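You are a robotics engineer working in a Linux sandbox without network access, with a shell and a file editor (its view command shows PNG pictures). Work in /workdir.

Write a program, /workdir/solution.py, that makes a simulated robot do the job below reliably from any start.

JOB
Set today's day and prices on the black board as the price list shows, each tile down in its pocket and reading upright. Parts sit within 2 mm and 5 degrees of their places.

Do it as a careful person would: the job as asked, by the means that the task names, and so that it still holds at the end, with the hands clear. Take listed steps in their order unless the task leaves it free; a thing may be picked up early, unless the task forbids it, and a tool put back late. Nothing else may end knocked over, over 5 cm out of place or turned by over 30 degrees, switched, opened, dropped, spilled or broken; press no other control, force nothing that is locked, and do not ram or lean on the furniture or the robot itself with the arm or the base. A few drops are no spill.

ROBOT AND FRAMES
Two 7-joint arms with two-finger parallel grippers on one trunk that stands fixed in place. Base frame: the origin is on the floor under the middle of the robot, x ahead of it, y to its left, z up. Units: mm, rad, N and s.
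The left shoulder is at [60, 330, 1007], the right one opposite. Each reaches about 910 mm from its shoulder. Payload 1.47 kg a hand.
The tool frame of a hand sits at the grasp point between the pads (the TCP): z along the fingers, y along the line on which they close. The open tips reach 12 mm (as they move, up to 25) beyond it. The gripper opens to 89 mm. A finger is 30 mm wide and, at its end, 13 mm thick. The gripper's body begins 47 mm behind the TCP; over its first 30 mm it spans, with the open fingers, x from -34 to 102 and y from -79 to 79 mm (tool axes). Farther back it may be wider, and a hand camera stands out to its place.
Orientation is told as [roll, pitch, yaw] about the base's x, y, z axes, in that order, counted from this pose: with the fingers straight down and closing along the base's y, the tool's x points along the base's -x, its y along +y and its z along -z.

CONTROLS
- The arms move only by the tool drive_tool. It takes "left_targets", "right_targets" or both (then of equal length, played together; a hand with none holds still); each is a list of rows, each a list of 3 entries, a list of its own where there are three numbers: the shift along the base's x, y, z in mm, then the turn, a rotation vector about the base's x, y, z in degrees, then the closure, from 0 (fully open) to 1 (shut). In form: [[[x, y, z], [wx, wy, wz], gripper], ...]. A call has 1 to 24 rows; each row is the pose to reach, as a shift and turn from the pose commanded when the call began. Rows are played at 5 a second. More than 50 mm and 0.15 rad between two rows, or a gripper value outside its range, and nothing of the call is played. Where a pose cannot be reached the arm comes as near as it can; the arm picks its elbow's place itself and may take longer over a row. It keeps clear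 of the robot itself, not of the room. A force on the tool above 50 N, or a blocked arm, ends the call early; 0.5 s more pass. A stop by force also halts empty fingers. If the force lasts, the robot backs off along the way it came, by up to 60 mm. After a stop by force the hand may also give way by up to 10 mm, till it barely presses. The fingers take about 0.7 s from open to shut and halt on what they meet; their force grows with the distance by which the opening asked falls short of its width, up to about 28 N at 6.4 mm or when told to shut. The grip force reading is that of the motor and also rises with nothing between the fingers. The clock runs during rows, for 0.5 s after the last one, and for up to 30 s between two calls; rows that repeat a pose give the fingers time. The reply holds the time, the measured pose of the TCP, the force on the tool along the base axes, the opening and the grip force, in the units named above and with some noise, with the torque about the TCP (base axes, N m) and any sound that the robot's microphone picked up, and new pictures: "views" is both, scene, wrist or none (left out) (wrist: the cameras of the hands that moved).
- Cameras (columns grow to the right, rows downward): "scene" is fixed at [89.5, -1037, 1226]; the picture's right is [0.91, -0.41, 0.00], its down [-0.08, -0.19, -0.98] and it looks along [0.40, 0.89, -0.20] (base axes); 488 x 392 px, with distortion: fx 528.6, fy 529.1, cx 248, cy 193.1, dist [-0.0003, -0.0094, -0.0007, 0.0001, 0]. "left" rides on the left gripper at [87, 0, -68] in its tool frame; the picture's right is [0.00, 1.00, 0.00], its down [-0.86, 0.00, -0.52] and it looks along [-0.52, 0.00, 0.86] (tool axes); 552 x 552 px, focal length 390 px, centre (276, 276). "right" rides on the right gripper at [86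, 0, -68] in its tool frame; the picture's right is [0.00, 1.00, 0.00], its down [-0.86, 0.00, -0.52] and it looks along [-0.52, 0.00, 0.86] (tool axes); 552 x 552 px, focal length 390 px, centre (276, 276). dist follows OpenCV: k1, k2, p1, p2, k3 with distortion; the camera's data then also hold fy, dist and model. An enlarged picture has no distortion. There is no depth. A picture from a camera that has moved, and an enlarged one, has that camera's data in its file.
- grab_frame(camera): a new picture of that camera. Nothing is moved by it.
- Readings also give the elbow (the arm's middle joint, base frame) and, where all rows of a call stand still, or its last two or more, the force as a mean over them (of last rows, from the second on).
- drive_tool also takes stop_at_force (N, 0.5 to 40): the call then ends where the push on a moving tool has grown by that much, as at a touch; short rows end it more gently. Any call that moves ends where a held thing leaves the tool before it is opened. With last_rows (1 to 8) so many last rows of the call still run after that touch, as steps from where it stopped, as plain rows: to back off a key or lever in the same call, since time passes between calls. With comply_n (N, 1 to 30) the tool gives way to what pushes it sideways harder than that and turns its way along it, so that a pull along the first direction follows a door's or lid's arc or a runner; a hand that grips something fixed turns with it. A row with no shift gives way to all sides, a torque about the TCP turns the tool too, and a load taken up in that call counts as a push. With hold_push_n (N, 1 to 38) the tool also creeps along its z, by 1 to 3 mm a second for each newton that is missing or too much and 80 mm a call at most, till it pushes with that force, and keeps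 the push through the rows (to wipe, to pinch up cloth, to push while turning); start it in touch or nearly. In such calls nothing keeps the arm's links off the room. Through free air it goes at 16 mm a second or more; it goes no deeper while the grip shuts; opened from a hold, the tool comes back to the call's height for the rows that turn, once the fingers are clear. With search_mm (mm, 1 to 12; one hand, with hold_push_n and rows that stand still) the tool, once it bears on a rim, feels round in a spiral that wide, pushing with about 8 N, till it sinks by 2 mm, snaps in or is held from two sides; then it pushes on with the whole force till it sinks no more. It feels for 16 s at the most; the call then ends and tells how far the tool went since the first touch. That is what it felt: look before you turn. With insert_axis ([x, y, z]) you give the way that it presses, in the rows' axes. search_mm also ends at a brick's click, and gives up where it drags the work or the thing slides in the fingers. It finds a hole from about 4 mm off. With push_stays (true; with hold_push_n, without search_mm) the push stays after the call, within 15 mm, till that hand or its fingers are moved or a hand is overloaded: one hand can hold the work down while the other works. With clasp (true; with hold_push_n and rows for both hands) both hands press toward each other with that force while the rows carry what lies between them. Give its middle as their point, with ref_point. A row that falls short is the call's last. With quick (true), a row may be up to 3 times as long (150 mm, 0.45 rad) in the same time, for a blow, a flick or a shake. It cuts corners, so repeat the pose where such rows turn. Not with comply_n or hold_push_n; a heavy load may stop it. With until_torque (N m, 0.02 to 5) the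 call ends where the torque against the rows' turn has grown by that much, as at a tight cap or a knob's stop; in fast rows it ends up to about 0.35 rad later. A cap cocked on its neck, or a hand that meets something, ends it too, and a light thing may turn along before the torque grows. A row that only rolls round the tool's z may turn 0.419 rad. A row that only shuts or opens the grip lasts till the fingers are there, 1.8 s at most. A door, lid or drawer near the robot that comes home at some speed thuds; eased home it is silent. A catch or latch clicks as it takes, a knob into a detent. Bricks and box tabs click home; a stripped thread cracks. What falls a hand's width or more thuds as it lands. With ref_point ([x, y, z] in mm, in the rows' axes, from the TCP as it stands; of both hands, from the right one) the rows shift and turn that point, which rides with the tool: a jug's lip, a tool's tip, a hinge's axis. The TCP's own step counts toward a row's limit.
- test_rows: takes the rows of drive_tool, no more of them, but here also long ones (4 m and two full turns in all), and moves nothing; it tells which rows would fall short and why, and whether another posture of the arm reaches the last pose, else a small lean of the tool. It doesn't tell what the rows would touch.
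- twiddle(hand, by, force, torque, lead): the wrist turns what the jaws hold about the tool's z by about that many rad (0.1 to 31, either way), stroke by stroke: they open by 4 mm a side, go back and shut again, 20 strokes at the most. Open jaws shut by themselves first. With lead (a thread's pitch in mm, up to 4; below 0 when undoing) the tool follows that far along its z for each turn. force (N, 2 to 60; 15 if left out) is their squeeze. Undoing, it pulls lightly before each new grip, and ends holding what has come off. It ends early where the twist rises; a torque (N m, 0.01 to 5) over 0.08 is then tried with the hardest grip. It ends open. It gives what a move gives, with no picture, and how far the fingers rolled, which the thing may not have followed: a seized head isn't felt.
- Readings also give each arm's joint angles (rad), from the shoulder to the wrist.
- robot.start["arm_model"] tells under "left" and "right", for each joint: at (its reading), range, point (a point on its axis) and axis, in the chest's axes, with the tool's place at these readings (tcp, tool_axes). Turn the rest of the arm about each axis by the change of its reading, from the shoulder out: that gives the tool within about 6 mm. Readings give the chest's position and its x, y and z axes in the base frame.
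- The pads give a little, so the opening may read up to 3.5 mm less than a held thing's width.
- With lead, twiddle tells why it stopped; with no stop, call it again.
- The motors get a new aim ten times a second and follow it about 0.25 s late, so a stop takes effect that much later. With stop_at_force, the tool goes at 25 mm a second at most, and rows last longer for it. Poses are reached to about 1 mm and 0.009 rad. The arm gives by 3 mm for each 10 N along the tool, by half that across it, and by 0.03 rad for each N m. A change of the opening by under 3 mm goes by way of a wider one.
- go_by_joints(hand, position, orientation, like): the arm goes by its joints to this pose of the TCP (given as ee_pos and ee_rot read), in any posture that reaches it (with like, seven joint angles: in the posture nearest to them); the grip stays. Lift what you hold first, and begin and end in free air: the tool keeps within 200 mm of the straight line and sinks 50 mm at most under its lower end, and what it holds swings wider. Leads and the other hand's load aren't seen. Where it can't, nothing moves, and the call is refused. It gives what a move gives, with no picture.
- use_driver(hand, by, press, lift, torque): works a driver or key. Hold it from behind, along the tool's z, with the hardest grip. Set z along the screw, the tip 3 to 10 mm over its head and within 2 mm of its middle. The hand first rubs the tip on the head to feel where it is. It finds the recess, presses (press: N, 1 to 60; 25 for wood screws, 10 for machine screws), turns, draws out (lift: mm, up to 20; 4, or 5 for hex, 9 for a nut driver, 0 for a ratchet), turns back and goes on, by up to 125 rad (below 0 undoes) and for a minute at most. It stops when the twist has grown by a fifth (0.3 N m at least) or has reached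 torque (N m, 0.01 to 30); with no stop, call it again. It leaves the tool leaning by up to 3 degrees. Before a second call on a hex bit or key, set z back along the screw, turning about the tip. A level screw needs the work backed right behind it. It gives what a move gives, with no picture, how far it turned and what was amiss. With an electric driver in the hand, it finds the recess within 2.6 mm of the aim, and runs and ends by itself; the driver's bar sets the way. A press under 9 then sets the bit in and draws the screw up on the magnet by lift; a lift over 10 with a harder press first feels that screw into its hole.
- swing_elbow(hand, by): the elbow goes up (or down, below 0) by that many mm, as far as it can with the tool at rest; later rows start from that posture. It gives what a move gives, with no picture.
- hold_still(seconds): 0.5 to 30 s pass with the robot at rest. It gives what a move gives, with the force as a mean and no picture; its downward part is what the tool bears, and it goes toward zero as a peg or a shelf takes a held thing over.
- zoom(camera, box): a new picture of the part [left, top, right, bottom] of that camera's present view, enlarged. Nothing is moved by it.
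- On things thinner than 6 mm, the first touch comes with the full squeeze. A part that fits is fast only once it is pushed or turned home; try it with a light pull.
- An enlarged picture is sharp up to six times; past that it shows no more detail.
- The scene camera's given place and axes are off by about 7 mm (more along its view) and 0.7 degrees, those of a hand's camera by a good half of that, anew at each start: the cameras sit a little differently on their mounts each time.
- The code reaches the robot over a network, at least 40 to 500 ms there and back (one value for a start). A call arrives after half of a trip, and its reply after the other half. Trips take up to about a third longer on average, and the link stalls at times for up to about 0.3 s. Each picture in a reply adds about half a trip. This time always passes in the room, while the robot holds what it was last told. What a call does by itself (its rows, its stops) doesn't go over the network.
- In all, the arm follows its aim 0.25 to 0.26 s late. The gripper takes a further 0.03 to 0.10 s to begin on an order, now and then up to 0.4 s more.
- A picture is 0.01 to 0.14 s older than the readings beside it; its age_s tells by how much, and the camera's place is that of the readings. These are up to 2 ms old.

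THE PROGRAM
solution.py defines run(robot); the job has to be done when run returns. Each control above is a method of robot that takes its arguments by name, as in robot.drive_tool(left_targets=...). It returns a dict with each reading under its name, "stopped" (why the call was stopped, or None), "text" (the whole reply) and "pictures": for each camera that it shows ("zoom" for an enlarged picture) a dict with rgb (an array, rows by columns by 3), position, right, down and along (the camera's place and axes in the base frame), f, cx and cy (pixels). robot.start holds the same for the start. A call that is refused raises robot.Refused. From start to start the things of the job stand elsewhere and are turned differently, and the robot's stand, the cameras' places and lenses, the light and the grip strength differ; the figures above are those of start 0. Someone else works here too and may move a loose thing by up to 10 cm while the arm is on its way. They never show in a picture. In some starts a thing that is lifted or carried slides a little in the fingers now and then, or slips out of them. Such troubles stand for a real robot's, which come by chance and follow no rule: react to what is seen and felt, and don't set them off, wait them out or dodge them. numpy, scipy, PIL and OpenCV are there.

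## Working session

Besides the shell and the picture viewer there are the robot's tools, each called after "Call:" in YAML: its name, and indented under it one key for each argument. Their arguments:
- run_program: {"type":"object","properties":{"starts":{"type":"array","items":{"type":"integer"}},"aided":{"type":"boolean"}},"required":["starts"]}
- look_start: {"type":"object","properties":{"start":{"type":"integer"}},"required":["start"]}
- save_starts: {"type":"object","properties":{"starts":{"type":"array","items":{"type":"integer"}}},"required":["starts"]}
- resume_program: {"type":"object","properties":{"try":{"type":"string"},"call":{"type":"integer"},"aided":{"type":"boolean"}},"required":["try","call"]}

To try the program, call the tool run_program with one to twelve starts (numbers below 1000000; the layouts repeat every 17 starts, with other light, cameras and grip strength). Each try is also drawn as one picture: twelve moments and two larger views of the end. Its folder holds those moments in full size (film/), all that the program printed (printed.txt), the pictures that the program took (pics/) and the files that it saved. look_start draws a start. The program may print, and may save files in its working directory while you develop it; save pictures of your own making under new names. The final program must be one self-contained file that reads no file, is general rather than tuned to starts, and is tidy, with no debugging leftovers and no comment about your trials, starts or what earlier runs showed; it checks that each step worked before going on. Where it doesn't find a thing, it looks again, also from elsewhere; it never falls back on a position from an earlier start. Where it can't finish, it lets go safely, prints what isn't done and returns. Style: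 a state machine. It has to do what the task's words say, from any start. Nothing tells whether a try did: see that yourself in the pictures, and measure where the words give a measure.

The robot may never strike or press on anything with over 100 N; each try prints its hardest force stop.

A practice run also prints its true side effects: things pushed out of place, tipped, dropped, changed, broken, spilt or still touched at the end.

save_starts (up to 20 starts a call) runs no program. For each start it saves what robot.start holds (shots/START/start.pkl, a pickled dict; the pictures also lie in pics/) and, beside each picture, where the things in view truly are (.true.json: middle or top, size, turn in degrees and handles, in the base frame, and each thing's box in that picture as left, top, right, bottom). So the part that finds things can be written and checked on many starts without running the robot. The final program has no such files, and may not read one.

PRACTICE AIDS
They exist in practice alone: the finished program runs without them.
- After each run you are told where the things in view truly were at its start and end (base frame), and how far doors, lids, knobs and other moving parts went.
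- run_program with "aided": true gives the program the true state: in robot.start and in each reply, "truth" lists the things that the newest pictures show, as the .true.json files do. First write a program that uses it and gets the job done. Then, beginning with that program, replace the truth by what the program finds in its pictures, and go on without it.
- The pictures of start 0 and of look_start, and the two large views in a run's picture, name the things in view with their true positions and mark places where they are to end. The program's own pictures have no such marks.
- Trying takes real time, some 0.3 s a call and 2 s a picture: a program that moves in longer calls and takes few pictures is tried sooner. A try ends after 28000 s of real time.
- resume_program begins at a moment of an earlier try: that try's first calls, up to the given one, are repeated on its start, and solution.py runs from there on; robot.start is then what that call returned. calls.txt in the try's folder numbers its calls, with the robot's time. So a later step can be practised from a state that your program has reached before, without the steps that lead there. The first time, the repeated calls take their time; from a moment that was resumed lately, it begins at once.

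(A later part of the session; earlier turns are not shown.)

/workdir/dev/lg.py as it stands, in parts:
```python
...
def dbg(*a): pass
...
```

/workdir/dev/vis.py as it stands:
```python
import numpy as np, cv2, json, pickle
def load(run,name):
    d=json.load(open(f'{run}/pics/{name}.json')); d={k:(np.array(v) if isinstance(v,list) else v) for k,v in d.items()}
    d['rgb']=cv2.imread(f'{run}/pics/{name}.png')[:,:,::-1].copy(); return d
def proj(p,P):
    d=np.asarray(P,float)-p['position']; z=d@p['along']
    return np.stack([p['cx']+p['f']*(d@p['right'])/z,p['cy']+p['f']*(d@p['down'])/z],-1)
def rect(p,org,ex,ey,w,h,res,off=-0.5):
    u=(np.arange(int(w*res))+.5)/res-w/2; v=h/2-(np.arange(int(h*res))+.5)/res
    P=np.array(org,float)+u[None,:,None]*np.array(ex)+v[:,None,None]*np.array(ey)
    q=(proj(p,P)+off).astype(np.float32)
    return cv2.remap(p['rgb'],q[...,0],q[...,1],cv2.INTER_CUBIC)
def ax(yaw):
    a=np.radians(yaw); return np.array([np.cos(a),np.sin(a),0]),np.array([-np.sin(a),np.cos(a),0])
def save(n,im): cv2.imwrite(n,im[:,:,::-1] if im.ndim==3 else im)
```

```bash
cd /workdir; ls runs | tail -8; cat > dev/odd.sh <<'EOF'
#!/bin/bash
# anomalies in runs
for d in /workdir/runs/$1*; do echo "=== $d"; grep -nE '^[A-Za-z]|  ! |INSPECT|RECOVER|SURVEY|touch [0-9-]|NOT SEEN|seen False|tile None|Traceback' $d/printed.txt | cut -c1-230; done
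EOF
chmod +x dev/odd.sh; dev/odd.sh 009; dev/odd.sh 010
```

```text
006_start0
007_start0
008_start0
009_start0
010_start1
010_start2
010_start3
010_start4
=== /workdir/runs/009_start0
13:[28 t60 cpu10] SURVEY
22:[46 t107 cpu18]    tile None (569.6 -196.2 862.4 y-79.2 t0.0) misfit 0.496 grain 0.98
23:[46 t107 cpu18]    tile None (639.3 -240.3 862.4 y-80.1 t0.0) misfit 0.165 grain 0.98
29:[46 t107 cpu18]    tile None (564.4 351.4 862.4 y-6.3 t0.0) misfit 0.222 grain 0.77
32:[46 t107 cpu18]    tile None (716.9 383.3 862.4 y-75.2 t0.0) misfit 0.366 grain 0.95
103:The fingers closed to 0.0 mm, not on the tile's sides.
104:[114 t266 cpu38] INSPECT
105:[120 t280 cpu39]    tile None (569.6 -196.2 862.4 y-79.2 t0.0) misfit 0.496 grain 0.98
106:[120 t280 cpu39]    tile None (639.3 -240.3 862.4 y-80.1 t0.0) misfit 0.165 grain 0.98
110:[120 t280 cpu39]    tile None (564.4 351.4 862.4 y-6.3 t0.0) misfit 0.222 grain 0.77
111:[120 t280 cpu39]    tile None (716.6 383.4 862.4 y-75.5 t0.0) misfit 0.364 grain 0.61
119:[120 t280 cpu39]    tile None (561.8 325.4 862.4 y173.6 t0.0) misfit 0.251 grain 0.70
212:The day and all prices are set.
=== /workdir/runs/010_start1
13:[30 t79 cpu11] SURVEY
25:[48 t134 cpu18]    tile None (615.5 200.4 862.6 y-5.8 t0.0) misfit 0.217 grain 0.92
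29:[48 t134 cpu18]    tile None (767.3 233.4 862.6 y-72.7 t0.0) misfit 0.339 grain 0.96
32:[48 t134 cpu18]    tile None (619.4 -347.6 862.6 y-78.7 t0.0) misfit 0.515 grain 0.96
33:[48 t134 cpu18]    tile None (689.4 -391.1 862.6 y-78.9 t0.0) misfit 0.163 grain 0.95
184:The day and all prices are set.
=== /workdir/runs/010_start2
9:[26 t61 cpu10] SURVEY
16:[42 t105 cpu18]    tile None (565.1 250.4 862.3 y-6.4 t0.0) misfit 0.217 grain 0.94
20:[42 t105 cpu18]    tile None (717.1 282.6 862.3 y-75.1 t0.0) misfit 0.368 grain 0.96
24:[42 t105 cpu18]    tile None (561.5 -302.4 862.3 y-78.3 t0.0) misfit 0.495 grain 0.99
25:[42 t105 cpu18]    tile None (631.8 -345.8 862.3 y-79.1 t0.0) misfit 0.176 grain 0.98
143:      ! 156 drive_tool ['right hand out of reach, approached as far as the arm can: row 4 (row 4: joint 6 at its end (1 is at the shoulder); short by 3.0 mm and 0.052 rad)']
144:CARRY: the right hand did not get to [581. -65. 915.  98.  50.]
145:[156 t389 cpu48] RECOVER
147:      ! 157 drive_tool ['right hand out of reach, approached as far as the arm can: row 1 (row 1: joint 6 at its end (1 is at the shoulder); short by 5.0 mm and 0.0 rad)']
148:CARRY: the right hand did not get to [579. -37. 915. 128.  50.]
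149:[157 t390 cpu48] RECOVER
151:      ! 158 drive_tool ['right hand out of reach, approached as far as the arm can: row 2 (row 2: joint 6 at its end (1 is at the shoulder); short by 17.0 mm and 0.017 rad)']
152:CARRY: the right hand did not get to [579. -37. 915. 128.  50.]
153:[158 t391 cpu49] RECOVER
155:      ! 159 drive_tool ['right hand out of reach, approached as far as the arm can: row 1 (row 1: joint 6 at its end (1 is at the shoulder); short by 4.0 mm and 0.0 rad)']
156:CARRY: the right hand did not get to [579. -37. 915. 128.  50.]
157:[159 t392 cpu49] RECOVER
159:      ! 160 drive_tool ['right hand out of reach, approached as far as the arm can: row 1 (row 1: joint 6 at its end (1 is at the shoulder); short by 4.0 mm and 0.0 rad)']
160:CARRY: the right hand did not get to [579. -37. 915. 128.  50.]
161:[160 t393 cpu49] RECOVER
163:      ! 161 drive_tool ['right hand out of reach, approached as far as the arm can: row 1 (row 1: joint 6 at its end (1 is at the shoulder); short by 4.0 mm and 0.0 rad)']
164:CARRY: the right hand did not get to [579. -37. 915. 128.  50.]
165:[161 t394 cpu49] RECOVER
167:      ! 162 drive_tool ['right hand out of reach, approached as far as the arm can: row 1 (row 1: joint 6 at its end (1 is at the shoulder); short by 4.0 mm and 0.0 rad)']
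168:CARRY: the right hand did not get to [579. -37. 915. 128.  50.]
169:[162 t395 cpu49] RECOVER
171:      ! 163 drive_tool ['right hand out of reach, approached as far as the arm can: row 1 (row 1: joint 6 at its end (1 is at the shoulder); short by 6.0 mm and 0.0 rad)']
172:CARRY: the right hand did not get to [579. -37. 915. 128.  50.]
173:[163 t396 cpu49] RECOVER
175:      ! 164 drive_tool ['right hand out of reach, approached as far as the arm can: row 1 (row 1: joint 6 at its end (1 is at the shoulder); short by 7.0 mm and 0.0 rad)']
176:CARRY: the right hand did not get to [579. -37. 915. 128.  50.]
177:[164 t398 cpu49] RECOVER
179:      ! 165 drive_tool ['right hand out of reach, approached as far as the arm can: row 1 (row 1: joint 6 at its end (1 is at the shoulder); short by 8.0 mm and 0.0 rad)']
180:CARRY: the right hand did not get to [624. -38. 915. 128.  50.]
181:[165 t399 cpu49] RECOVER
183:      ! 166 drive_tool ['right hand out of reach, approached as far as the arm can: row 1 (row 1: joint 6 at its end (1 is at the shoulder); short by 8.0 mm and 0.017 rad)']
184:CARRY: the right hand did not get to [624. -38. 915. 128.  50.]
185:[166 t400 cpu49] RECOVER
187:      ! 167 drive_tool ['right hand out of reach, approached as far as the arm can: row 1 (row 1: joint 6 at its end (1 is at the shoulder); short by 8.0 mm and 0.0 rad)']
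188:CARRY: the right hand did not get to [624. -38. 915. 128.  50.]
189:[167 t400 cpu49] RECOVER
191:      ! 168 drive_tool ['right hand out of reach, approached as far as the arm can: row 1 (row 1: joint 6 at its end (1 is at the shoulder); short by 9.0 mm and 0.017 rad)']
192:CARRY: the right hand did not get to [624. -38. 915. 128.  50.]
193:[168 t402 cpu49] RECOVER
195:      ! 169 drive_tool ['right hand out of reach, approached as far as the arm can: row 1 (row 1: joint 6 at its end (1 is at the shoulder); short by 7.0 mm and 0.017 rad)']
196:CARRY: the right hand did not get to [624. -38. 915. 128.  50.]
197:[169 t403 cpu49] RECOVER
199:      ! 170 drive_tool ['right hand out of reach, approached as far as the arm can: row 1 (row 1: joint 6 at its end (1 is at the shoulder); short by 8.0 mm and 0.017 rad)']
200:CARRY: the right hand did not get to [624. -38. 915. 128.  50.]
201:[170 t404 cpu49] RECOVER
203:      ! 171 drive_tool ['right hand out of reach, approached as far as the arm can: row 1 (row 1: joint 6 at its end (1 is at the shoulder); short by 8.0 mm and 0.017 rad)']
204:CARRY: the right hand did not get to [624. -38. 915. 128.  50.]
205:[171 t405 cpu49] RECOVER
207:      ! 172 drive_tool ['right hand out of reach, approached as far as the arm can: row 1 (row 1: joint 6 at its end (1 is at the shoulder); short by 9.0 mm and 0.017 rad)']
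208:CARRY: the right hand did not get to [624. -38. 915. 128.  50.]
209:[172 t406 cpu49] RECOVER
211:      ! 173 drive_tool ['right hand out of reach, approached as far as the arm can: row 1 (row 1: joint 6 at its end (1 is at the shoulder); short by 8.0 mm and 0.017 rad)']
212:CARRY: the right hand did not get to [624. -38. 915. 128.  50.]
213:[173 t407 cpu49] RECOVER
215:      ! 174 drive_tool ['right hand out of reach, approached as far as the arm can: row 1 (row 1: joint 6 at its end (1 is at the shoulder); short by 7.0 mm and 0.017 rad)']
216:CARRY: the right hand did not get to [624. -38. 915. 128.  50.]
217:[174 t408 cpu49] RECOVER
219:      ! 175 drive_tool ['right hand out of reach, approached as far as the arm can: row 2 (row 2: joint 6 at its end (1 is at the shoulder); short by 6.0 mm and 0.017 rad)']
220:CARRY: the right hand did not get to [578. -67. 915. 128.  50.]
221:[175 t409 cpu49] RECOVER
223:      ! 176 drive_tool ['right hand out of reach, approached as far as the arm can: row 2 (row 2: joint 6 at its end (1 is at the shoulder); short by 6.0 mm and 0.017 rad)']
224:CARRY: the right hand did not get to [578. -67. 915. 128.  50.]
225:[176 t410 cpu49] RECOVER
228:      ! 179 drive_tool ['right hand out of reach, approached as far as the arm can: row 3 (row 3: joint 6 at its end (1 is at the shoulder); short by 3.0 mm and 0.017 rad)']
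231:      ! 181 drive_tool ['right hand out of reach, approached as far as the arm can: row 2 (row 2: joint 6 at its end (1 is at the shoulder); short by 9.0 mm and 0.0 rad)']
247:      ! 198 test_rows ['right hand would fall short: row 11, 12, 13, 14, 15, 16, 17 (row 11: the arm is stretched; short by 33.0 mm and 0.122 rad; another posture of the arm reaches the last pose)']
276:The day and all prices are set.
=== /workdir/runs/010_start3
11:[27 t58 cpu10] SURVEY
19:[43 t98 cpu18]    tile None (565.0 301.5 862.3 y-5.7 t0.0) misfit 0.224 grain 0.93
22:[43 t98 cpu18]    tile None (717.2 333.7 862.3 y-74.9 t0.0) misfit 0.368 grain 0.95
28:[43 t98 cpu18]    tile None (547.9 -250.6 862.3 y101.0 t0.0) misfit 0.504 grain 1.00
29:[43 t98 cpu18]    tile None (640.0 -290.3 862.3 y-79.8 t0.0) misfit 0.163 grain 0.98
32:[43 t98 cpu18]    tile None (570.3 -246.9 862.3 y-79.0 t0.0) misfit 0.514 grain 0.99
68:The fingers closed to 0.0 mm, not on the tile's sides.
69:[79 t213 cpu31] INSPECT
71:[85 t226 cpu32]    tile None (565.0 301.5 862.3 y-5.7 t0.0) misfit 0.224 grain 0.93
74:[85 t226 cpu32]    tile None (717.2 333.7 862.3 y-74.9 t0.0) misfit 0.368 grain 0.95
77:[85 t226 cpu32]    tile None (640.0 -290.3 862.3 y-79.8 t0.0) misfit 0.163 grain 0.98
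80:[85 t226 cpu32]    tile None (570.5 -246.5 862.3 y-79.1 t0.0) misfit 0.518 grain 0.76
191:The day and all prices are set.
=== /workdir/runs/010_start4
9:[24 t65 cpu9] SURVEY
23:[46 t132 cpu17]    tile None (617.9 -247.7 862.1 y-78.8 t0.0) misfit 0.486 grain 0.97
25:[46 t132 cpu17]    tile None (688.1 -291.6 862.1 y-79.9 t0.0) misfit 0.157 grain 0.98
30:[46 t132 cpu17]    tile None (614.3 299.7 862.1 y-5.9 t0.0) misfit 0.202 grain 0.94
33:[46 t132 cpu17]    tile None (766.4 332.0 862.1 y-75.0 t0.0) misfit 0.357 grain 0.97
179:[193 t533 cpu44] try left a270 lean 25 depth 8.5 slack 12.0 tile None (708.5 157.5 877.1 y-83.1 t0.0) -> pocket None (713.1 -33.7 877.1 y-158.7 t0.0) routes 1 1
181:[196 t537 cpu44] INSPECT
184:[201 t551 cpu45]    tile None (618.7 -248.5 862.1 y-78.9 t0.0) misfit 0.519 grain 0.64
185:[201 t551 cpu45]    tile None (688.1 -291.6 862.1 y-79.9 t0.0) misfit 0.157 grain 0.98
187:[201 t551 cpu45]    tile None (614.3 299.7 862.1 y-5.9 t0.0) misfit 0.202 grain 0.94
188:[201 t551 cpu45]    tile None (766.2 332.5 862.1 y-74.9 t0.0) misfit 0.373 grain 0.35
198:[201 t551 cpu45]    tile None (654.1 156.9 877.1 y-83.9 t0.0) misfit 0.445 grain 0.60
231:The day and all prices are set.
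```

Call:
run_program:
  starts: [5,6,7,8,9,10]
  aided: true

```text
start 5: the program ran to its end; ended at 529 s after 204 calls; force stops 0; side effects: none; picture: runs/011_start5/film.png
truly, at the start (base frame, mm): black price board middle [635.0, -33.0, 849.0], turned -93.0 degrees; tuesday tile middle [643.0, 320.0, 853.0], turned -84.0 degrees; number one tile middle [570.0, 273.0, 853.0], turned -102.0 degrees; number four tile middle [717.0, -387.0, 853.0], turned -70.0 degrees; number five tile middle [610.0, -521.0, 849.0], turned -75.0 degrees; number two tile middle [794.0, 239.0, 849.0], turned 170.0 degrees; number three tile middle [487.0, -239.0, 849.0], turned -39.0 degrees; number seven tile middle [476.0, 287.0, 849.0], turned -12.0 degrees; number two tile middle [827.0, -372.0, 849.0], turned -121.0 degrees; number five tile middle [645.0, 246.0, 853.0], turned 6.0 degrees; number four tile middle [631.0, -267.0, 853.0], turned 58.0 degrees; number eight tile middle [565.0, 201.0, 853.0], turned -6.0 degrees; green parts tray middle [642.0, 275.0, 846.0], turned -90.0 degrees; friday tile middle [570.0, -347.0, 853.0], turned -79.0 degrees; number zero tile middle [717.0, 233.0, 853.0], turned -75.0 degrees
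truly, at the end (base frame, mm): black price board middle [635.0, -33.0, 849.0], turned -93.0 degrees; tuesday tile middle [719.0, -116.0, 861.0], turned -93.0 degrees; number one tile middle [665.0, -33.0, 861.0], turned -93.0 degrees; number four tile middle [548.0, -121.0, 861.0], turned -92.0 degrees; number five tile middle [661.0, -127.0, 861.0], turned -92.0 degrees; number two tile middle [553.0, -26.0, 861.0], turned -93.0 degrees; number three tile middle [606.0, -77.0, 861.0], turned -93.0 degrees; number seven tile middle [604.0, -124.0, 861.0], turned -93.0 degrees; number two tile middle [609.0, -30.0, 861.0], turned -93.0 degrees; number five tile middle [550.0, -75.0, 861.0], turned -93.0 degrees; number four tile middle [663.0, -80.0, 861.0], turned -93.0 degrees; friday tile middle [570.0, -347.0, 853.0], turned -79.0 degrees; number six tile middle [640.0, -391.0, 853.0], turned -80.0 degrees; grey parts tray middle [642.0, -345.0, 846.0], turned -90.0 degrees; green parts tray middle [642.0, 275.0, 846.0], turned -90.0 degrees; number eight tile middle [565.0, 201.0, 853.0], turned -6.0 degrees
u46] APPROACH
[161 t411 cpu46] close (826.4 -373.4 857.9 y-121.5 t0.0) misfit 0.007 was (826.6 -372.7 857.9 y-121.8 t0.0)
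[161 t411 cpu46] GRASP
[164 t420 cpu46] CARRY
[166 t424 cpu46] in hand misfit 0.126 change [-0.71 -0.97  1.12] pitch 0.4
[166 t424 cpu46] board share 1.00 n 26 shift [ 0.12 -0.37]
[166 t424 cpu46] INSERT
[167 t429 cpu46] lowered touched False underside -6.8 off [ 1.35 -0.12]
[167 t429 cpu46] RELEASE
[170 t432 cpu47] released seen True (0.9 -0.4 0.0 y-0.4 t0.0) misfit 0.007
[170 t432 cpu47] PLAN
[171 t442 cpu52] untwist [0.227, -0.379, -0.557, 2.039, -0.19, 1.428, 0.731] low 225 high 382
[172 t444 cpu52]      to [-0.438, -0.312, -0.016, 2.046, 0.005, 1.401, 0.55]
[172 t444 cpu52] try left a-20 lean 50 depth 5.0 slack 12.0 tile 4 (794.3 239.1 857.9 y169.5 t0.0) -> pocket None (560.3 69.9 876.9 y-92.7 t0.0) routes 1 1
[173 t444 cpu52] APPROACH
[175 t449 cpu52] close (794.4 238.6 857.9 y169.4 t0.0) misfit 0.006 was (794.3 239.1 857.9 y169.5 t0.0)
[175 t449 cpu52] GRASP
[178 t457 cpu52] CARRY
[180 t462 cpu52] SET_DOWN
[181 t466 cpu52] set down touched True underside 0.7
[181 t466 cpu52] RELEASE
[184 t469 cpu52] released seen True (1.1 -0.9 0.0 y-7.6 t0.0) misfit 0.007
[184 t469 cpu52] PLAN
[184 t469 cpu53] untwist [1.653, 1.393, -1.621, 1.482, 0.552, 1.433, 1.367] low 90 high 199
[186 t478 cpu53]      to [-0.623, -0.3, 0.143, 2.03, 0.04, 1.412, 1.623]
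[186 t478 cpu53] try left a270 lean 0 depth 8.5 slack 12.0 tile 4 (559.3 68.9 876.9 y-100.3 t0.0) -> pocket 7 (553.1 -27.8 869.9 y-92.7 t0.0) routes 1 1
[187 t478 cpu53] APPROACH
[189 t484 cpu53] close (559.4 68.3 876.9 y-100.0 t0.0) misfit 0.015 was (559.3 68.9 876.9 y-100.3 t0.0)
[189 t484 cpu53] GRASP
[192 t494 cpu53] CARRY
[194 t496 cpu53] in hand misfit 0.008 change [ 0.48  1.27 -0.95] pitch 0.5
[194 t496 cpu53] board share 0.75 n 6 shift [-0.    0.27]
[194 t496 cpu53] INSERT
[195 t500 cpu53] lowered touched True underside -0.4 off [ 0.1 -0.1]
[196 t510 cpu53] searched underside -6.0 off [-0.   1.6]
[196 t510 cpu53] RELEASE
[199 t513 cpu53] released seen True (-0.3 -0.3 0.0 y-0.3 t0.0) misfit 0.008
[199 t513 cpu53] PLAN
[199 t513 cpu53] VERIFY
[202 t522 cpu54] verify 0 [1.   0.19 0.  ] 0.6 | 1 [ 1.26 -0.83  0.  ] 0.5 | 2 [1.1  0.06 0.  ] 0.5 | 3 [ 0.85 -0.18  0.  ] 0.6 | 4 [ 1.24 -0.69  0.  ] 0.5 | 5 [ 1.09 -0.61  0.  ] 0.5 | 6 [ 0.95 -0.4   0.  ] 0.5 | 7 [ 0.1  -0.57  0.  ] 0.5 | 8 [ 1.05 -0.56  0.  ] 0.5 | 9 [ 0.06 -0.31  0.  ] 0.5
[202 t522 cpu54] FINISH
The day and all prices are set.

start 6: the program ran to its end; ended at 584 s after 222 calls; force stops 0; side effects: none; picture: runs/011_start6/film.png
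truly, at the start (base frame, mm): black price board middle [587.0, 133.0, 849.0], turned -95.0 degrees; tuesday tile middle [704.0, 470.0, 853.0], turned 133.0 degrees; number one tile middle [483.0, 428.0, 849.0], turned -31.0 degrees; number four tile middle [703.0, -287.0, 853.0], turned -2.0 degrees; number five tile middle [578.0, -107.0, 853.0], turned -40.0 degrees; number two tile middle [804.0, 385.0, 849.0], turned 176.0 degrees; number three tile middle [700.0, -177.0, 853.0], turned -160.0 degrees; number seven tile middle [546.0, 410.0, 853.0], turned 121.0 degrees; number two tile middle [917.0, -208.0, 849.0], turned 78.0 degrees; number five tile middle [567.0, 497.0, 853.0], turned -82.0 degrees; number four tile middle [690.0, -115.0, 853.0], turned 47.0 degrees; friday tile middle [570.0, -197.0, 853.0], turned -79.0 degrees; number six tile middle [640.0, -241.0, 853.0], turned -80.0 degrees; grey parts tray middle [642.0, -195.0, 846.0], turned -90.0 degrees; number eight tile middle [565.0, 351.0, 853.0], turned -6.0 degrees
truly, at the end (base frame, mm): black price board middle [587.0, 133.0, 849.0], turned -95.0 degrees; tuesday tile middle [666.0, 47.0, 861.0], turned -95.0 degrees; number one tile middle [617.0, 133.0, 861.0], turned -95.0 degrees; number four tile middle [613.0, 86.0, 861.0], turned -96.0 degrees; number five tile middle [501.0, 97.0, 861.0], turned -95.0 degrees; number two tile middle [505.0, 143.0, 861.0], turned -95.0 degrees; number three tile middle [557.0, 90.0, 861.0], turned -95.0 degrees; number seven tile middle [552.0, 43.0, 861.0], turned -95.0 degrees; number two tile middle [560.0, 137.0, 861.0], turned -95.0 degrees; number five tile middle [608.0, 38.0, 861.0], turned -95.0 degrees; number four tile middle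 [496.0, 50.0, 861.0], turned -96.0 degrees; number eight tile middle [565.0, 351.0, 853.0], turned -6.0 degrees; green parts tray middle [642.0, 425.0, 846.0], turned -90.0 degrees; number zero tile middle [717.0, 383.0, 853.0], turned -75.0 degrees; friday tile middle [570.0, -197.0, 853.0], turned -79.0 degrees; number six tile middle [640.0, -241.0, 853.0], turned -80.0 degrees
8]
[185 t501 cpu65] INSERT
[186 t505 cpu65] lowered touched True underside -6.4 off [ 0.45 -0.02]
[186 t505 cpu65] RELEASE
[189 t508 cpu66] released seen True (0.9 -0.5 0.0 y-0.1 t0.0) misfit 0.020
[189 t508 cpu66] PLAN
[189 t508 cpu69] untwist [1.229, 0.407, -0.993, 1.808, 0.374, 1.129, 0.017] low 85 high 176
[190 t514 cpu69]      to [0.524, 0.248, -0.169, 1.82, 0.045, 1.079, 0.246]
[190 t514 cpu69] try left a0 lean 40 depth 13.0 slack 12.0 tile 4 (802.8 384.4 857.8 y176.5 t0.0) -> pocket None (515.6 239.6 876.8 y-95.3 t0.0) routes 1 1
[191 t514 cpu69] APPROACH
[193 t517 cpu69] close (803.0 384.3 857.8 y176.1 t0.0) misfit 0.006 was (802.8 384.4 857.8 y176.5 t0.0)
[193 t517 cpu69] GRASP
[196 t526 cpu69] CARRY
[198 t530 cpu69] in hand misfit 0.072 change [ 1.53 -0.42 -0.86] pitch 1.4
[198 t530 cpu69] SET_DOWN
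[199 t534 cpu69] set down touched True underside 2.0
[199 t534 cpu69] RELEASE
[202 t537 cpu69] released seen True (0.6 0.1 0.0 y-0.1 t0.0) misfit 0.005
[202 t537 cpu69] PLAN
[202 t537 cpu70] untwist [1.723, 0.955, -1.553, 1.986, 0.3, 1.206, 1.513] low 83 high 224
[204 t544 cpu70]      to [-0.644, -0.311, 0.162, 2.032, 0.045, 1.417, 1.646]
[204 t544 cpu70] try left a270 lean 0 depth 8.5 slack 12.0 tile 4 (515.6 238.9 876.8 y-95.5 t0.0) -> pocket 7 (504.0 142.2 869.8 y-95.3 t0.0) routes 1 1
[205 t544 cpu70] APPROACH
[207 t550 cpu70] close (515.5 238.5 876.8 y-95.5 t0.0) misfit 0.011 was (515.6 238.9 876.8 y-95.5 t0.0)
[207 t550 cpu70] GRASP
[210 t558 cpu70] CARRY
[212 t560 cpu70] in hand misfit 0.040 change [-0.62  0.55  0.69] pitch 0.4
[212 t560 cpu70] board share 0.78 n 7 shift [-0.15  0.54]
[212 t560 cpu70] INSERT
[213 t565 cpu70] lowered touched True underside -7.4 off [0.48 0.39]
[213 t565 cpu70] RELEASE
[216 t568 cpu70] released seen True (0.4 0.5 0.0 y-0.1 t0.0) misfit 0.008
[216 t568 cpu70] PLAN
[216 t568 cpu70] VERIFY
[218 t573 cpu71] verify 0 [ 0.68 -0.33  0.  ] inf | 1 [-0.53  0.19  0.  ] 0.5 | 2 [-0.31  0.35  0.  ] 0.5 | 3 [ 0.53 -0.12  0.  ] 0.6 | 4 [ 0.58 -0.67  0.  ] 0.5 | 5 [0.52 0.32 0.  ] 0.5 | 6 [ 0.7  -0.09  0.  ] 0.6 | 7 [0.22 0.35 0.  ] 0.5 | 8 [-0.69  0.16  0.  ] 0.5 | 9 [-0.26  0.03  0.  ] inf
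[220 t578 cpu71] verify 0 [0.68 0.2  0.  ] 0.5 | 1 [-0.53  0.19  0.  ] 0.5 | 2 [-0.14  0.65  0.  ] 0.5 | 3 [0.69 0.14 0.  ] 0.5 | 4 [ 0.58 -0.67  0.  ] 0.5 | 5 [0.73 0.53 0.  ] 0.5 | 6 [0.69 0.05 0.  ] 0.5 | 7 [0.22 0.35 0.  ] 0.5 | 8 [-0.51  0.25  0.  ] 0.6 | 9 [-0.19 -0.08  0.  ] 0.6
[220 t578 cpu71] FINISH
The day and all prices are set.

start 7: the program ran to its end; ended at 470 s after 187 calls; force stops 0; side effects: none; picture: runs/011_start7/film.png
truly, at the start (base frame, mm): black price board middle [642.0, 2.0, 849.0], turned -89.0 degrees; tuesday tile middle [648.0, 415.0, 853.0], turned -153.0 degrees; number one tile middle [606.0, 346.0, 853.0], turned 79.0 degrees; number four tile middle [747.0, -202.0, 853.0], turned -84.0 degrees; number five tile middle [547.0, -223.0, 853.0], turned -152.0 degrees; number two tile middle [807.0, 426.0, 849.0], turned 61.0 degrees; number three tile middle [542.0, -399.0, 853.0], turned -94.0 degrees; number seven tile middle [483.0, 415.0, 849.0], turned 44.0 degrees; number two tile middle [740.0, -356.0, 853.0], turned 42.0 degrees; number five tile middle [481.0, 201.0, 849.0], turned -14.0 degrees; number four tile middle [631.0, -202.0, 853.0], turned 3.0 degrees; number eight tile middle [565.0, 251.0, 853.0], turned -6.0 degrees; friday tile middle [570.0, -297.0, 853.0], turned -79.0 degrees
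truly, at the end (base frame, mm): black price board middle [642.0, 2.0, 849.0], turned -89.0 degrees; tuesday tile middle [730.0, -75.0, 861.0], turned -89.0 degrees; number one tile middle [671.0, 4.0, 861.0], turned -89.0 degrees; number four tile middle [673.0, -42.0, 861.0], turned -89.0 degrees; number five tile middle [672.0, -90.0, 861.0], turned -89.0 degrees; number two tile middle [560.0, 4.0, 861.0], turned -89.0 degrees; number three tile middle [617.0, -43.0, 861.0], turned -89.0 degrees; number seven tile middle [617.0, -91.0, 861.0], turned -89.0 degrees; number two tile middle [616.0, 4.0, 861.0], turned -89.0 degrees; number five tile middle [560.0, -45.0, 861.0], turned -89.0 degrees; number four tile middle [561.0, -92.0, 861.0], turned -89.0 degrees; friday tile middle [570.0, -297.0, 853.0], turned -79.0 degrees; number six tile middle [640.0, -341.0, 853.0], turned -80.0 degrees; number eight tile middle [565.0, 251.0, 853.0], turned -6.0 degrees; green parts tray middle [642.0, 325.0, 846.0], turned -90.0 degrees; grey parts tray middle [642.0, -295.0, 846.0], turned -90.0 degrees
0)
[152 t382 cpu44] GRASP
[155 t391 cpu44] CARRY
[157 t396 cpu44] in hand misfit 0.163 change [-0.37  1.03  0.02] pitch 3.3
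[157 t396 cpu44] board share 0.00 n 0 shift [-0.  0.]
[157 t396 cpu44] INSERT
[158 t401 cpu44] lowered touched False underside -6.2 off [0.23 0.18]
[158 t401 cpu44] RELEASE
[161 t405 cpu45] released seen True (0.7 0.2 0.0 y-0.2 t0.0) misfit 0.014
[161 t405 cpu45] PLAN
[161 t405 cpu45] try left a270 lean -20 depth 8.5 slack 12.0 tile 4 (808.7 424.7 858.1 y59.9 t0.0) -> pocket 7 (561.1 2.4 870.1 y-89.3 t0.0) routes 2 1
[162 t405 cpu45] APPROACH
[165 t415 cpu45] close (808.5 425.1 858.1 y60.0 t0.0) misfit 0.011 was (808.7 424.7 858.1 y59.9 t0.0)
[165 t415 cpu45] GRASP
[168 t424 cpu45] CARRY
[171 t430 cpu45] in hand misfit 0.051 change [0.15 0.38 0.86] pitch 0.8
[171 t430 cpu45] board share 0.82 n 9 shift [-0.17 -1.31]
[171 t430 cpu45] INSERT
[172 t435 cpu45] lowered touched True underside -1.0 off [ 0.51 -0.62]
[173 t439 cpu45] searched underside -7.8 off [-2.49  1.38]
[173 t439 cpu45] RELEASE
[176 t442 cpu46] released seen True (-0.5 -0.4 0.0 y-0.6 t0.0) misfit 0.014
[176 t442 cpu46] PLAN
[176 t442 cpu46] VERIFY
[177 t447 cpu46] untwist [0.239, -0.374, -0.567, 2.03, -0.194, 1.433, 0.611] low 225 high 372
[178 t448 cpu46]      to [-0.45, -0.304, -0.003, 2.037, 0.005, 1.41, 0.426]
[180 t453 cpu46] verify 0 [ 1.06 -0.16  0.  ] 0.6 | 1 [ 0.76 -0.87  0.  ] 0.6 | 2 [ 0.34 -0.02  0.  ] 0.6 | 3 [ 0.59 -1.11  0.  ] 0.5 | 4 [0.29 0.37 0.  ] 0.6 | 5 [0.01 0.06 0.  ] 0.5 | 6 [ 0.6  -0.03  0.  ] 0.5 | 7 [-0.36  0.43  0.  ] 0.6 | 8 [ 0.36 -0.51  0.  ] 0.5 | 9 [ 0.73 -0.46  0.  ] inf
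[182 t458 cpu46] verify 0 [ 1.14 -0.44  0.  ] 0.5 | 1 [ 0.76 -0.87  0.  ] 0.6 | 2 [ 0.43 -0.39  0.  ] 0.5 | 3 [ 0.71 -1.55  0.  ] 0.5 | 4 [0.29 0.37 0.  ] 0.6 | 5 [ 0.12 -0.36  0.  ] 0.6 | 6 [ 0.67 -0.53  0.  ] 0.5 | 7 [-0.36  0.43  0.  ] 0.6 | 7 [ -5.39 -36.47 -12.  ] 0.6 | 8 [ 0.48 -0.93  0.  ] 0.6 | 9 [ 0.73 -0.46  0.  ] inf
[182 t458 cpu46] untwist [0.089, 0.567, 0.618, 1.381, -0.579, 1.199, 1.218] low 122 high 138
[183 t460 cpu46]      to [0.564, 0.492, -0.045, 1.4, -0.208, 1.108, 1.026]
[185 t464 cpu47] verify 0 [ 1.52 -0.36  0.  ] 0.5 | 1 [ 1.07 -1.13  0.  ] 0.5 | 2 [ 0.7  -0.35  0.  ] 0.5 | 3 [ 0.71 -1.55  0.  ] 0.5 | 4 [0.65 0.06 0.  ] 0.5 | 5 [ 0.35 -0.32  0.  ] 0.6 | 6 [ 1.05 -0.48  0.  ] 0.6 | 7 [-0.36  0.43  0.  ] 0.6 | 7 [ -5.39 -36.47 -12.  ] 0.6 | 8 [ 0.74 -0.85  0.  ] 0.6 | 9 [ 1.1  -0.63  0.  ] 0.6
[185 t464 cpu47] FINISH
The day and all prices are set.

start 8: the program ran to its end; ended at 469 s after 203 calls; force stops 0; side effects: none; picture: runs/011_start8/film.png
truly, at the start (base frame, mm): black price board middle [622.0, 45.0, 849.0], turned -90.0 degrees; tuesday tile middle [651.0, 460.0, 853.0], turned -174.0 degrees; number one tile middle [570.0, 373.0, 853.0], turned -102.0 degrees; number four tile middle [704.0, -275.0, 853.0], turned -115.0 degrees; number five tile middle [639.0, -218.0, 853.0], turned 137.0 degrees; number two tile middle [811.0, 452.0, 849.0], turned -76.0 degrees; number three tile middle [578.0, -420.0, 849.0], turned 23.0 degrees; number seven tile middle [670.0, 271.0, 853.0], turned 85.0 degrees; number two tile middle [816.0, -356.0, 849.0], turned -77.0 degrees; number five tile middle [480.0, 249.0, 849.0], turned -100.0 degrees; number four tile middle [673.0, -441.0, 849.0], turned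 -71.0 degrees; friday tile middle [570.0, -247.0, 853.0], turned -79.0 degrees; number six tile middle [640.0, -291.0, 853.0], turned -80.0 degrees; grey parts tray middle [642.0, -245.0, 846.0], turned -90.0 degrees; number eight tile middle [565.0, 301.0, 853.0], turned -6.0 degrees
truly, at the end (base frame, mm): black price board middle [622.0, 45.0, 849.0], turned -90.0 degrees; tuesday tile middle [709.0, -33.0, 861.0], turned -90.0 degrees; number one tile middle [652.0, 47.0, 861.0], turned -90.0 degrees; number four tile middle [652.0, 1.0, 861.0], turned -90.0 degrees; number five tile middle [653.0, -46.0, 861.0], turned -90.0 degrees; number two tile middle [596.0, 47.0, 861.0], turned -89.0 degrees; number three tile middle [596.0, 1.0, 861.0], turned -90.0 degrees; number seven tile middle [596.0, -47.0, 861.0], turned -90.0 degrees; number two tile middle [540.0, 47.0, 861.0], turned -89.0 degrees; number five tile middle [540.0, 0.0, 861.0], turned -90.0 degrees; number four tile middle [540.0, -47.0, 861.0], turned -90.0 degrees; number eight tile middle [565.0, 301.0, 853.0], turned -6.0 degrees; green parts tray middle [642.0, 375.0, 846.0], turned -90.0 degrees; friday tile middle [570.0, -247.0, 853.0], turned -79.0 degrees; number six tile middle [640.0, -291.0, 853.0], turned -80.0 degrees; grey parts tray middle [642.0, -245.0, 846.0], turned -90.0 degrees
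INSERT
[167 t396 cpu45] lowered touched False underside -6.8 off [-0.03 -0.06]
[167 t396 cpu45] RELEASE
[170 t398 cpu45] released seen True (0.6 -0.7 0.0 y-0.1 t0.0) misfit 0.005
[170 t398 cpu45] PLAN
[171 t405 cpu47] untwist [0.581, -0.483, -0.806, 2.014, -0.347, 1.485, 0.838] low 225 high 373
[172 t407 cpu47]      to [-0.309, -0.304, -0.122, 2.03, -0.04, 1.414, 0.552]
[172 t407 cpu47] try left a270 lean 40 depth 13.0 slack 12.0 tile 4 (810.4 452.5 858.1 y-75.8 t0.0) -> pocket None (540.7 144.7 877.1 y-89.6 t0.0) routes 1 1
[173 t407 cpu47] APPROACH
[175 t410 cpu47] close (811.1 452.0 858.1 y-75.9 t0.0) misfit 0.007 was (810.4 452.5 858.1 y-75.8 t0.0)
[175 t410 cpu47] GRASP
[178 t419 cpu47] CARRY
[180 t422 cpu48] in hand misfit 0.269 change [10.97  0.59 -8.77] pitch 36.7
[180 t422 cpu48] SET_DOWN
[181 t427 cpu49] set down touched True underside 19.7
[181 t427 cpu49] RELEASE
[184 t430 cpu49] released seen True (0.5 18.4 0.0 y-1.7 t0.0) misfit 0.018
[184 t430 cpu49] PLAN
[184 t430 cpu49] try left a270 lean 0 depth 8.5 slack 12.0 tile 4 (559.1 144.3 877.1 y-91.3 t0.0) -> pocket 4 (594.9 47.1 870.1 y-89.6 t0.0) routes 1 1
[185 t430 cpu49] APPROACH
[187 t434 cpu49] close (558.6 144.3 877.1 y-90.9 t0.0) misfit 0.010 was (559.1 144.3 877.1 y-91.3 t0.0)
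[187 t434 cpu49] GRASP
[190 t442 cpu49] CARRY
[192 t444 cpu49] in hand misfit 0.025 change [-0.45  0.19 -0.23] pitch 0.3
[192 t444 cpu50] board share 0.78 n 7 shift [-0.05  0.34]
[192 t444 cpu50] INSERT
[193 t448 cpu50] lowered touched False underside -6.9 off [0.3  0.24]
[193 t448 cpu50] RELEASE
[196 t451 cpu50] released seen True (0.4 0.9 0.0 y0.1 t0.0) misfit 0.009
[196 t451 cpu50] PLAN
[196 t451 cpu50] VERIFY
[198 t456 cpu50] verify 0 [ 0.94 -0.43  0.  ] inf | 1 [ 0.54 -0.3   0.  ] 0.5 | 2 [ 0.19 -0.17  0.  ] 0.5 | 3 [-0.36  0.81  0.  ] 0.6 | 4 [0.58 0.26 0.  ] 0.5 | 5 [-0.25 -0.24  0.  ] 0.5 | 6 [ 0.4  -0.28  0.  ] 0.6 | 7 [ 0.38 -0.02  0.  ] 0.4 | 8 [0.02 0.16 0.  ] 0.5 | 9 [ 0.97 -0.74  0.  ] inf
[198 t456 cpu50] untwist [0.951, 0.714, -0.744, 1.168, 0.464, 1.424, 2.005] low 123 high 153
[199 t458 cpu50]      to [0.511, 0.602, -0.016, 1.182, 0.007, 1.36, 2.232]
[201 t463 cpu51] verify 0 [ 0.55 -0.14  0.  ] 0.5 | 1 [ 0.54 -0.3   0.  ] 0.5 | 2 [ 0.29 -0.1   0.  ] 0.5 | 3 [-0.3   0.87  0.  ] 0.5 | 4 [0.58 0.26 0.  ] 0.5 | 5 [-0.14 -0.2   0.  ] 0.5 | 6 [ 0.45 -0.25  0.  ] 0.5 | 7 [ 0.38 -0.02  0.  ] 0.4 | 8 [0.1  0.14 0.  ] 0.6 | 9 [ 1.06 -0.35  0.  ] 0.6
[201 t463 cpu51] FINISH
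The day and all prices are set.

start 9: the program ran to its end; ended at 509 s after 196 calls; force stops 0; side effects: none; picture: runs/011_start9/film.png
truly, at the start (base frame, mm): black price board middle [616.0, 229.0, 849.0], turned -89.0 degrees; tuesday tile middle [557.0, 524.0, 853.0], turned -133.0 degrees; number one tile middle [480.0, 597.0, 849.0], turned -98.0 degrees; number four tile middle [714.0, -180.0, 853.0], turned 28.0 degrees; number five tile middle [605.0, -27.0, 853.0], turned -105.0 degrees; number two tile middle [710.0, 577.0, 853.0], turned 136.0 degrees; number three tile middle [511.0, -286.0, 849.0], turned -24.0 degrees; number seven tile middle [546.0, 716.0, 849.0], turned 99.0 degrees; number two tile middle [898.0, -132.0, 849.0], turned 15.0 degrees; number five tile middle [629.0, 534.0, 853.0], turned 2.0 degrees; number four tile middle [651.0, -86.0, 853.0], turned -169.0 degrees; number eight tile middle [565.0, 451.0, 853.0], turned -6.0 degrees
truly, at the end (base frame, mm): black price board middle [616.0, 229.0, 849.0], turned -89.0 degrees; tuesday tile middle [705.0, 152.0, 861.0], turned -89.0 degrees; number one tile middle [646.0, 231.0, 861.0], turned -89.0 degrees; number four tile middle [536.0, 135.0, 861.0], turned -89.0 degrees; number five tile middle [648.0, 137.0, 861.0], turned -89.0 degrees; number two tile middle [590.0, 230.0, 861.0], turned -89.0 degrees; number three tile middle [592.0, 184.0, 861.0], turned -89.0 degrees; number seven tile middle [591.0, 136.0, 861.0], turned -89.0 degrees; number two tile middle [534.0, 229.0, 861.0], turned -89.0 degrees; number five tile middle [535.0, 183.0, 861.0], turned -89.0 degrees; number four tile middle [648.0, 184.0, 861.0],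 turned -89.0 degrees; number eight tile middle [565.0, 451.0, 853.0], turned -6.0 degrees; green parts tray middle [642.0, 525.0, 846.0], turned -90.0 degrees; number zero tile middle [717.0, 483.0, 853.0], turned -75.0 degrees
3 t400 cpu45] APPROACH
[155 t405 cpu46] close (510.3 -286.3 858.1 y-23.9 t0.0) misfit 0.008 was (510.1 -286.2 858.1 y-24.0 t0.0)
[155 t405 cpu46] GRASP
[158 t415 cpu46] CARRY
[160 t419 cpu46] in hand misfit 0.126 change [-0.17  0.3  -0.34] pitch 0.8
[160 t419 cpu46] board share 1.00 n 8 shift [ 0.   -0.42]
[160 t419 cpu46] INSERT
[161 t424 cpu46] lowered touched False underside -6.8 off [0.28 0.6 ]
[161 t424 cpu46] RELEASE
[164 t427 cpu46] released seen True (-0.6 -0.1 0.0 y-0.5 t0.0) misfit 0.008
[164 t427 cpu46] PLAN
[164 t427 cpu48] try right a180 lean 45 depth 13.0 slack 12.0 tile 4 (896.9 -132.1 858.1 y14.6 t0.0) -> pocket None (534.4 327.0 877.1 y16.0 t0.0) routes 2 2
[165 t427 cpu48] APPROACH
[167 t435 cpu48] close (897.0 -131.8 858.1 y14.4 t0.0) misfit 0.007 was (896.9 -132.1 858.1 y14.6 t0.0)
[167 t435 cpu48] GRASP
[170 t444 cpu48] CARRY
[172 t450 cpu48] in hand misfit 0.113 change [ 0.47 -0.24 -0.02] pitch 5.4
[172 t450 cpu48] SET_DOWN
[173 t454 cpu48] set down touched True underside 1.7
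[173 t454 cpu48] RELEASE
[176 t457 cpu48] released seen True (-0.4 0.2 0.0 y0.6 t0.0) misfit 0.016
[176 t457 cpu48] PLAN
[178 t465 cpu49] try left a270 lean 0 depth 8.5 slack 12.0 tile 4 (533.9 327.1 877.1 y16.6 t0.0) -> pocket 7 (533.6 229.0 870.1 y-89.0 t0.0) routes 1 1
[179 t465 cpu49] APPROACH
[181 t470 cpu49] close (534.3 326.9 877.1 y16.3 t0.0) misfit 0.008 was (533.9 327.1 877.1 y16.6 t0.0)
[181 t470 cpu49] GRASP
[184 t479 cpu49] CARRY
[186 t483 cpu49] in hand misfit 0.012 change [ 0.86  0.28 -1.83] pitch 0.2
[186 t483 cpu49] board share 0.67 n 6 shift [0.   0.03]
[186 t483 cpu49] INSERT
[187 t488 cpu49] lowered touched False underside -6.0 off [ 0.66 -0.35]
[187 t488 cpu49] RELEASE
[190 t492 cpu49] released seen True (0.8 -0.8 0.0 y-0.5 t0.0) misfit 0.003
[190 t492 cpu49] PLAN
[190 t492 cpu49] VERIFY
[192 t498 cpu50] verify 0 [ 0.02 -0.    0.  ] inf | 0 [-48.6    6.35   7.  ] inf | 1 [ 0.41 -0.09  0.  ] 0.5 | 2 [0.42 0.24 0.  ] 0.6 | 3 [ 0.4  -0.14  0.  ] 0.6 | 4 [ 0.37 -0.06  0.  ] 0.5 | 5 [-0.41  0.38  0.  ] 0.5 | 6 [ 0.24 -0.68  0.  ] 0.6 | 7 [ 0.74 -0.7   0.  ] 0.5 | 8 [-0.55 -0.41  0.  ] 0.5 | 9 [0.58 0.38 0.  ] 0.6
[194 t504 cpu50] verify 0 [0.08 0.08 0.  ] 0.5 | 1 [0.6  0.24 0.  ] 0.5 | 2 [0.5  0.55 0.  ] 0.5 | 3 [0.51 0.17 0.  ] 0.5 | 4 [0.57 0.26 0.  ] 0.6 | 5 [-0.32  0.63  0.  ] 0.6 | 6 [ 0.3  -0.45  0.  ] 0.6 | 7 [ 0.74 -0.7   0.  ] 0.5 | 8 [-0.45 -0.2   0.  ] 0.6 | 9 [0.5  0.49 0.  ] 0.6
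[194 t504 cpu50] FINISH
The day and all prices are set.

start 10: the program ran to its end; ended at 498 s after 193 calls; force stops 0; side effects: none; picture: runs/011_start10/film.png
truly, at the start (base frame, mm): black price board middle [679.0, 85.0, 849.0], turned -89.0 degrees; tuesday tile middle [693.0, 420.0, 853.0], turned -84.0 degrees; number one tile middle [628.0, 428.0, 853.0], turned -34.0 degrees; number four tile middle [756.0, -251.0, 853.0], turned 45.0 degrees; number five tile middle [532.0, -186.0, 849.0], turned 108.0 degrees; number two tile middle [753.0, 391.0, 853.0], turned 113.0 degrees; number three tile middle [718.0, -448.0, 849.0], turned 143.0 degrees; number seven tile middle [679.0, 278.0, 853.0], turned -97.0 degrees; number two tile middle [847.0, -275.0, 849.0], turned -178.0 degrees; number five tile middle [668.0, 540.0, 849.0], turned -103.0 degrees; number four tile middle [633.0, -151.0, 853.0], turned -168.0 degrees; number eight tile middle [615.0, 301.0, 853.0], turned -6.0 degrees; friday tile middle [620.0, -247.0, 853.0], turned -79.0 degrees
truly, at the end (base frame, mm): black price board middle [679.0, 85.0, 849.0], turned -89.0 degrees; tuesday tile middle [767.0, 9.0, 861.0], turned -89.0 degrees; number one tile middle [709.0, 87.0, 861.0], turned -89.0 degrees; number four tile middle [709.0, 41.0, 861.0], turned -89.0 degrees; number five tile middle [711.0, -7.0, 861.0], turned -89.0 degrees; number two tile middle [653.0, 87.0, 861.0], turned -89.0 degrees; number three tile middle [653.0, 39.0, 861.0], turned -89.0 degrees; number seven tile middle [654.0, -7.0, 861.0], turned -89.0 degrees; number two tile middle [597.0, 86.0, 861.0], turned -89.0 degrees; number five tile middle [597.0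, 39.0, 861.0], turned -90.0 degrees; number four tile middle [598.0, -8.0, 861.0], turned -89.0 degrees; number eight tile middle [615.0, 301.0, 853.0], turned -6.0 degrees; green parts tray middle [692.0, 375.0, 846.0], turned -90.0 degrees; friday tile middle [620.0, -247.0, 853.0], turned -79.0 degrees; number six tile middle [690.0, -291.0, 853.0], turned -80.0 degrees; grey parts tray middle [692.0, -245.0, 846.0], turned -90.0 degrees
le 4 (844.9 -274.4 858.0 y-177.6 t0.0) -> pocket 7 (595.4 86.1 870.0 y-88.9 t0.0) routes 2 1
[150 t385 cpu40] APPROACH
[153 t396 cpu40] close (845.1 -274.7 858.0 y-177.5 t0.0) misfit 0.004 was (844.9 -274.4 858.0 y-177.6 t0.0)
[153 t396 cpu40] GRASP
[156 t405 cpu40] CARRY
[158 t409 cpu40] in hand misfit 0.081 change [ 2.78 -1.44  0.58] pitch 1.3
[158 t409 cpu40] board share 0.00 n 0 shift [-0.  0.]
[158 t409 cpu40] INSERT
[159 t414 cpu40] lowered touched True underside -1.2 off [0.66 0.05]
[160 t421 cpu40] searched underside -5.6 off [1.16 1.55]
[160 t421 cpu40] RELEASE
[163 t424 cpu41] released seen True (-0.6 0.3 0.0 y0.2 t0.0) misfit 0.007
[163 t424 cpu41] PLAN
[163 t424 cpu44] untwist [-0.031, 0.665, 0.738, 1.536, 0.108, 0.78, -1.136] low 83 high 195
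[164 t430 cpu44]      to [0.339, 0.557, 0.243, 1.51, 0.501, 0.857, -1.356]
[164 t430 cpu44] try right a180 lean 15 depth 13.0 slack 12.0 tile 2 (754.3 -250.1 862.0 y44.8 t0.0) -> pocket None (596.7 154.2 877.0 y16.1 t0.0) routes 1 1
[165 t430 cpu44] APPROACH
[167 t434 cpu44] close (754.6 -250.3 862.0 y45.0 t0.0) misfit 0.017 was (754.3 -250.1 862.0 y44.8 t0.0)
[167 t434 cpu44] GRASP
[170 t443 cpu44] CARRY
[172 t447 cpu45] in hand misfit 0.132 change [ 0.96 -0.87  0.6 ] pitch 2.0
[172 t447 cpu45] SET_DOWN
[173 t451 cpu45] set down touched True underside 2.2
[173 t451 cpu45] RELEASE
[176 t454 cpu45] released seen True (-1.3 0.6 0.0 y0.2 t0.0) misfit 0.022
[176 t454 cpu45] PLAN
[177 t460 cpu45] try left a270 lean 10 depth 8.5 slack 12.0 tile 2 (595.3 154.4 877.0 y16.3 t0.0) -> pocket 2 (708.3 41.2 870.0 y-88.9 t0.0) routes 1 1
[178 t460 cpu45] APPROACH
[180 t464 cpu45] close (595.7 154.2 877.0 y15.5 t0.0) misfit 0.007 was (595.3 154.4 877.0 y16.3 t0.0)
[180 t464 cpu45] GRASP
[183 t474 cpu45] CARRY
[185 t478 cpu45] in hand misfit 0.036 change [-1.07 -0.52 -0.32] pitch 0.6
[185 t478 cpu45] board share 1.00 n 7 shift [0.1  0.44]
[185 t478 cpu45] INSERT
[186 t483 cpu45] lowered touched True underside -6.9 off [-0.03 -0.01]
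[186 t483 cpu45] RELEASE
[189 t486 cpu46] released seen True (-0.1 -0.1 0.0 y-0.2 t0.0) misfit 0.006
[189 t486 cpu46] PLAN
[189 t486 cpu46] VERIFY
[191 t492 cpu46] verify 0 [-0.07 -0.32  0.  ] 0.6 | 1 [ 0.89 -0.16  0.  ] 0.5 | 2 [ 0.03 -0.34  0.  ] 0.5 | 3 [0.71 0.48 0.  ] 0.6 | 4 [0.28 0.26 0.  ] 0.5 | 5 [ 0.8  -0.27  0.  ] 0.5 | 6 [-0.17 -0.09  0.  ] 0.6 | 7 [-0.1   0.68  0.  ] 0.4 | 8 [-0.02 -0.18  0.  ] 0.5 | 9 [ 0.32 -0.32  0.  ] 0.6
[191 t492 cpu46] FINISH
The day and all prices are set.
```

```bash
cd /workdir; cat > dev/odd.sh <<'EOF'
#!/bin/bash
# anomalies in runs
for d in /workdir/runs/$1*; do f=$d/dbg.txt; [ -f $f ] || f=$d/printed.txt; echo "=== $d"; grep -nE '^[A-Za-z]|  ! |INSPECT|RECOVER|touch [0-9-]|NOT SEEN|seen False|Traceback|pitch [0-9]{2}' $f | grep -v "all prices are set"| cut -c1-200 | head -${2:-14}; done
EOF
dev/odd.sh 011; ls runs/011_start8; cat dev/lg.py
```

```text
=== /workdir/runs/011_start10
=== /workdir/runs/011_start5
=== /workdir/runs/011_start6
129:[141 t372 cpu50] INSPECT
145:      ! 162 test_rows ['right hand would fall short: row 22, 23, 24 (row 22: the arm is stretched; short by 40.0 mm and 0.105 rad; another posture of the arm reaches the last pose)']
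152:      ! 172 drive_tool ['stopped in row 12 (right hand): the held thing left the tool; the commanded pose is now the measured one']
=== /workdir/runs/011_start7
=== /workdir/runs/011_start8
45:[50 t116 cpu21] INSPECT
165:[180 t422 cpu48] in hand misfit 0.269 change [10.97  0.59 -8.77] pitch 36.7
=== /workdir/runs/011_start9
55:[61 t167 cpu24] INSPECT
127:[138 t362 cpu44] INSPECT
calls.txt
film
film.png
log.pkl
pics
printed.txt
solution.py
"""offline access to a logged run"""
import sys,json,glob,pickle,time
import numpy as np, cv2
for f in ('a_model','b_vision','c_arm','d_room','e_job'): exec(compile(open(f'/workdir/src/{f}.py').read(),f,'exec'))
from vis import save
np.set_printoptions(suppress=True,linewidth=200,precision=2)
def desc(m): return f"({m[0,3]:.1f} {m[1,3]:.1f} {m[2,3]:.1f} y{yaw_of(m):.1f} t{tilt_of(m):.1f})"
def dbg(*a): pass
def dbg_tiles(*a): pass
def loadlog(run):
    if not run.startswith('/'): run=glob.glob(f'/workdir/runs/{run}*')[0]
    log=pickle.load(open(run+'/log.pkl','rb'))
    for _,_,r in log:
        for p in r.get('pictures',{}).values(): p['rgb']=cv2.imdecode(p['rgb'],cv2.IMREAD_UNCHANGED)
    return log
class Fake:
    class Refused(Exception): pass
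    def __init__(s,log): s.start=log[0][2]
class L:
    def __init__(s,run,mounts=None):
        s.log=loadlog(run); s.arms={n:Arm(Fake(s.log),n) for n in('left','right')}
        if mounts is not None:
            for a,m in zip(s.arms.values(),mounts): a.mount=np.array(m,float)
    def view(s,i):
        n,kw,r=s.log[i]; hand=kw['camera']; arm=s.arms[hand]
        for j in range(i,-1,-1):
            if hand+'_ee_pos' in s.log[j][2]: arm.read(s.log[j][2]); break
        p=list(r['pictures'].values())[0]
        v=View(p,arm); v.rgb=p['rgb']; return v
    def pics(s): return [i for i,(n,kw,r) in enumerate(s.log) if n in('grab_frame','zoom')]
```

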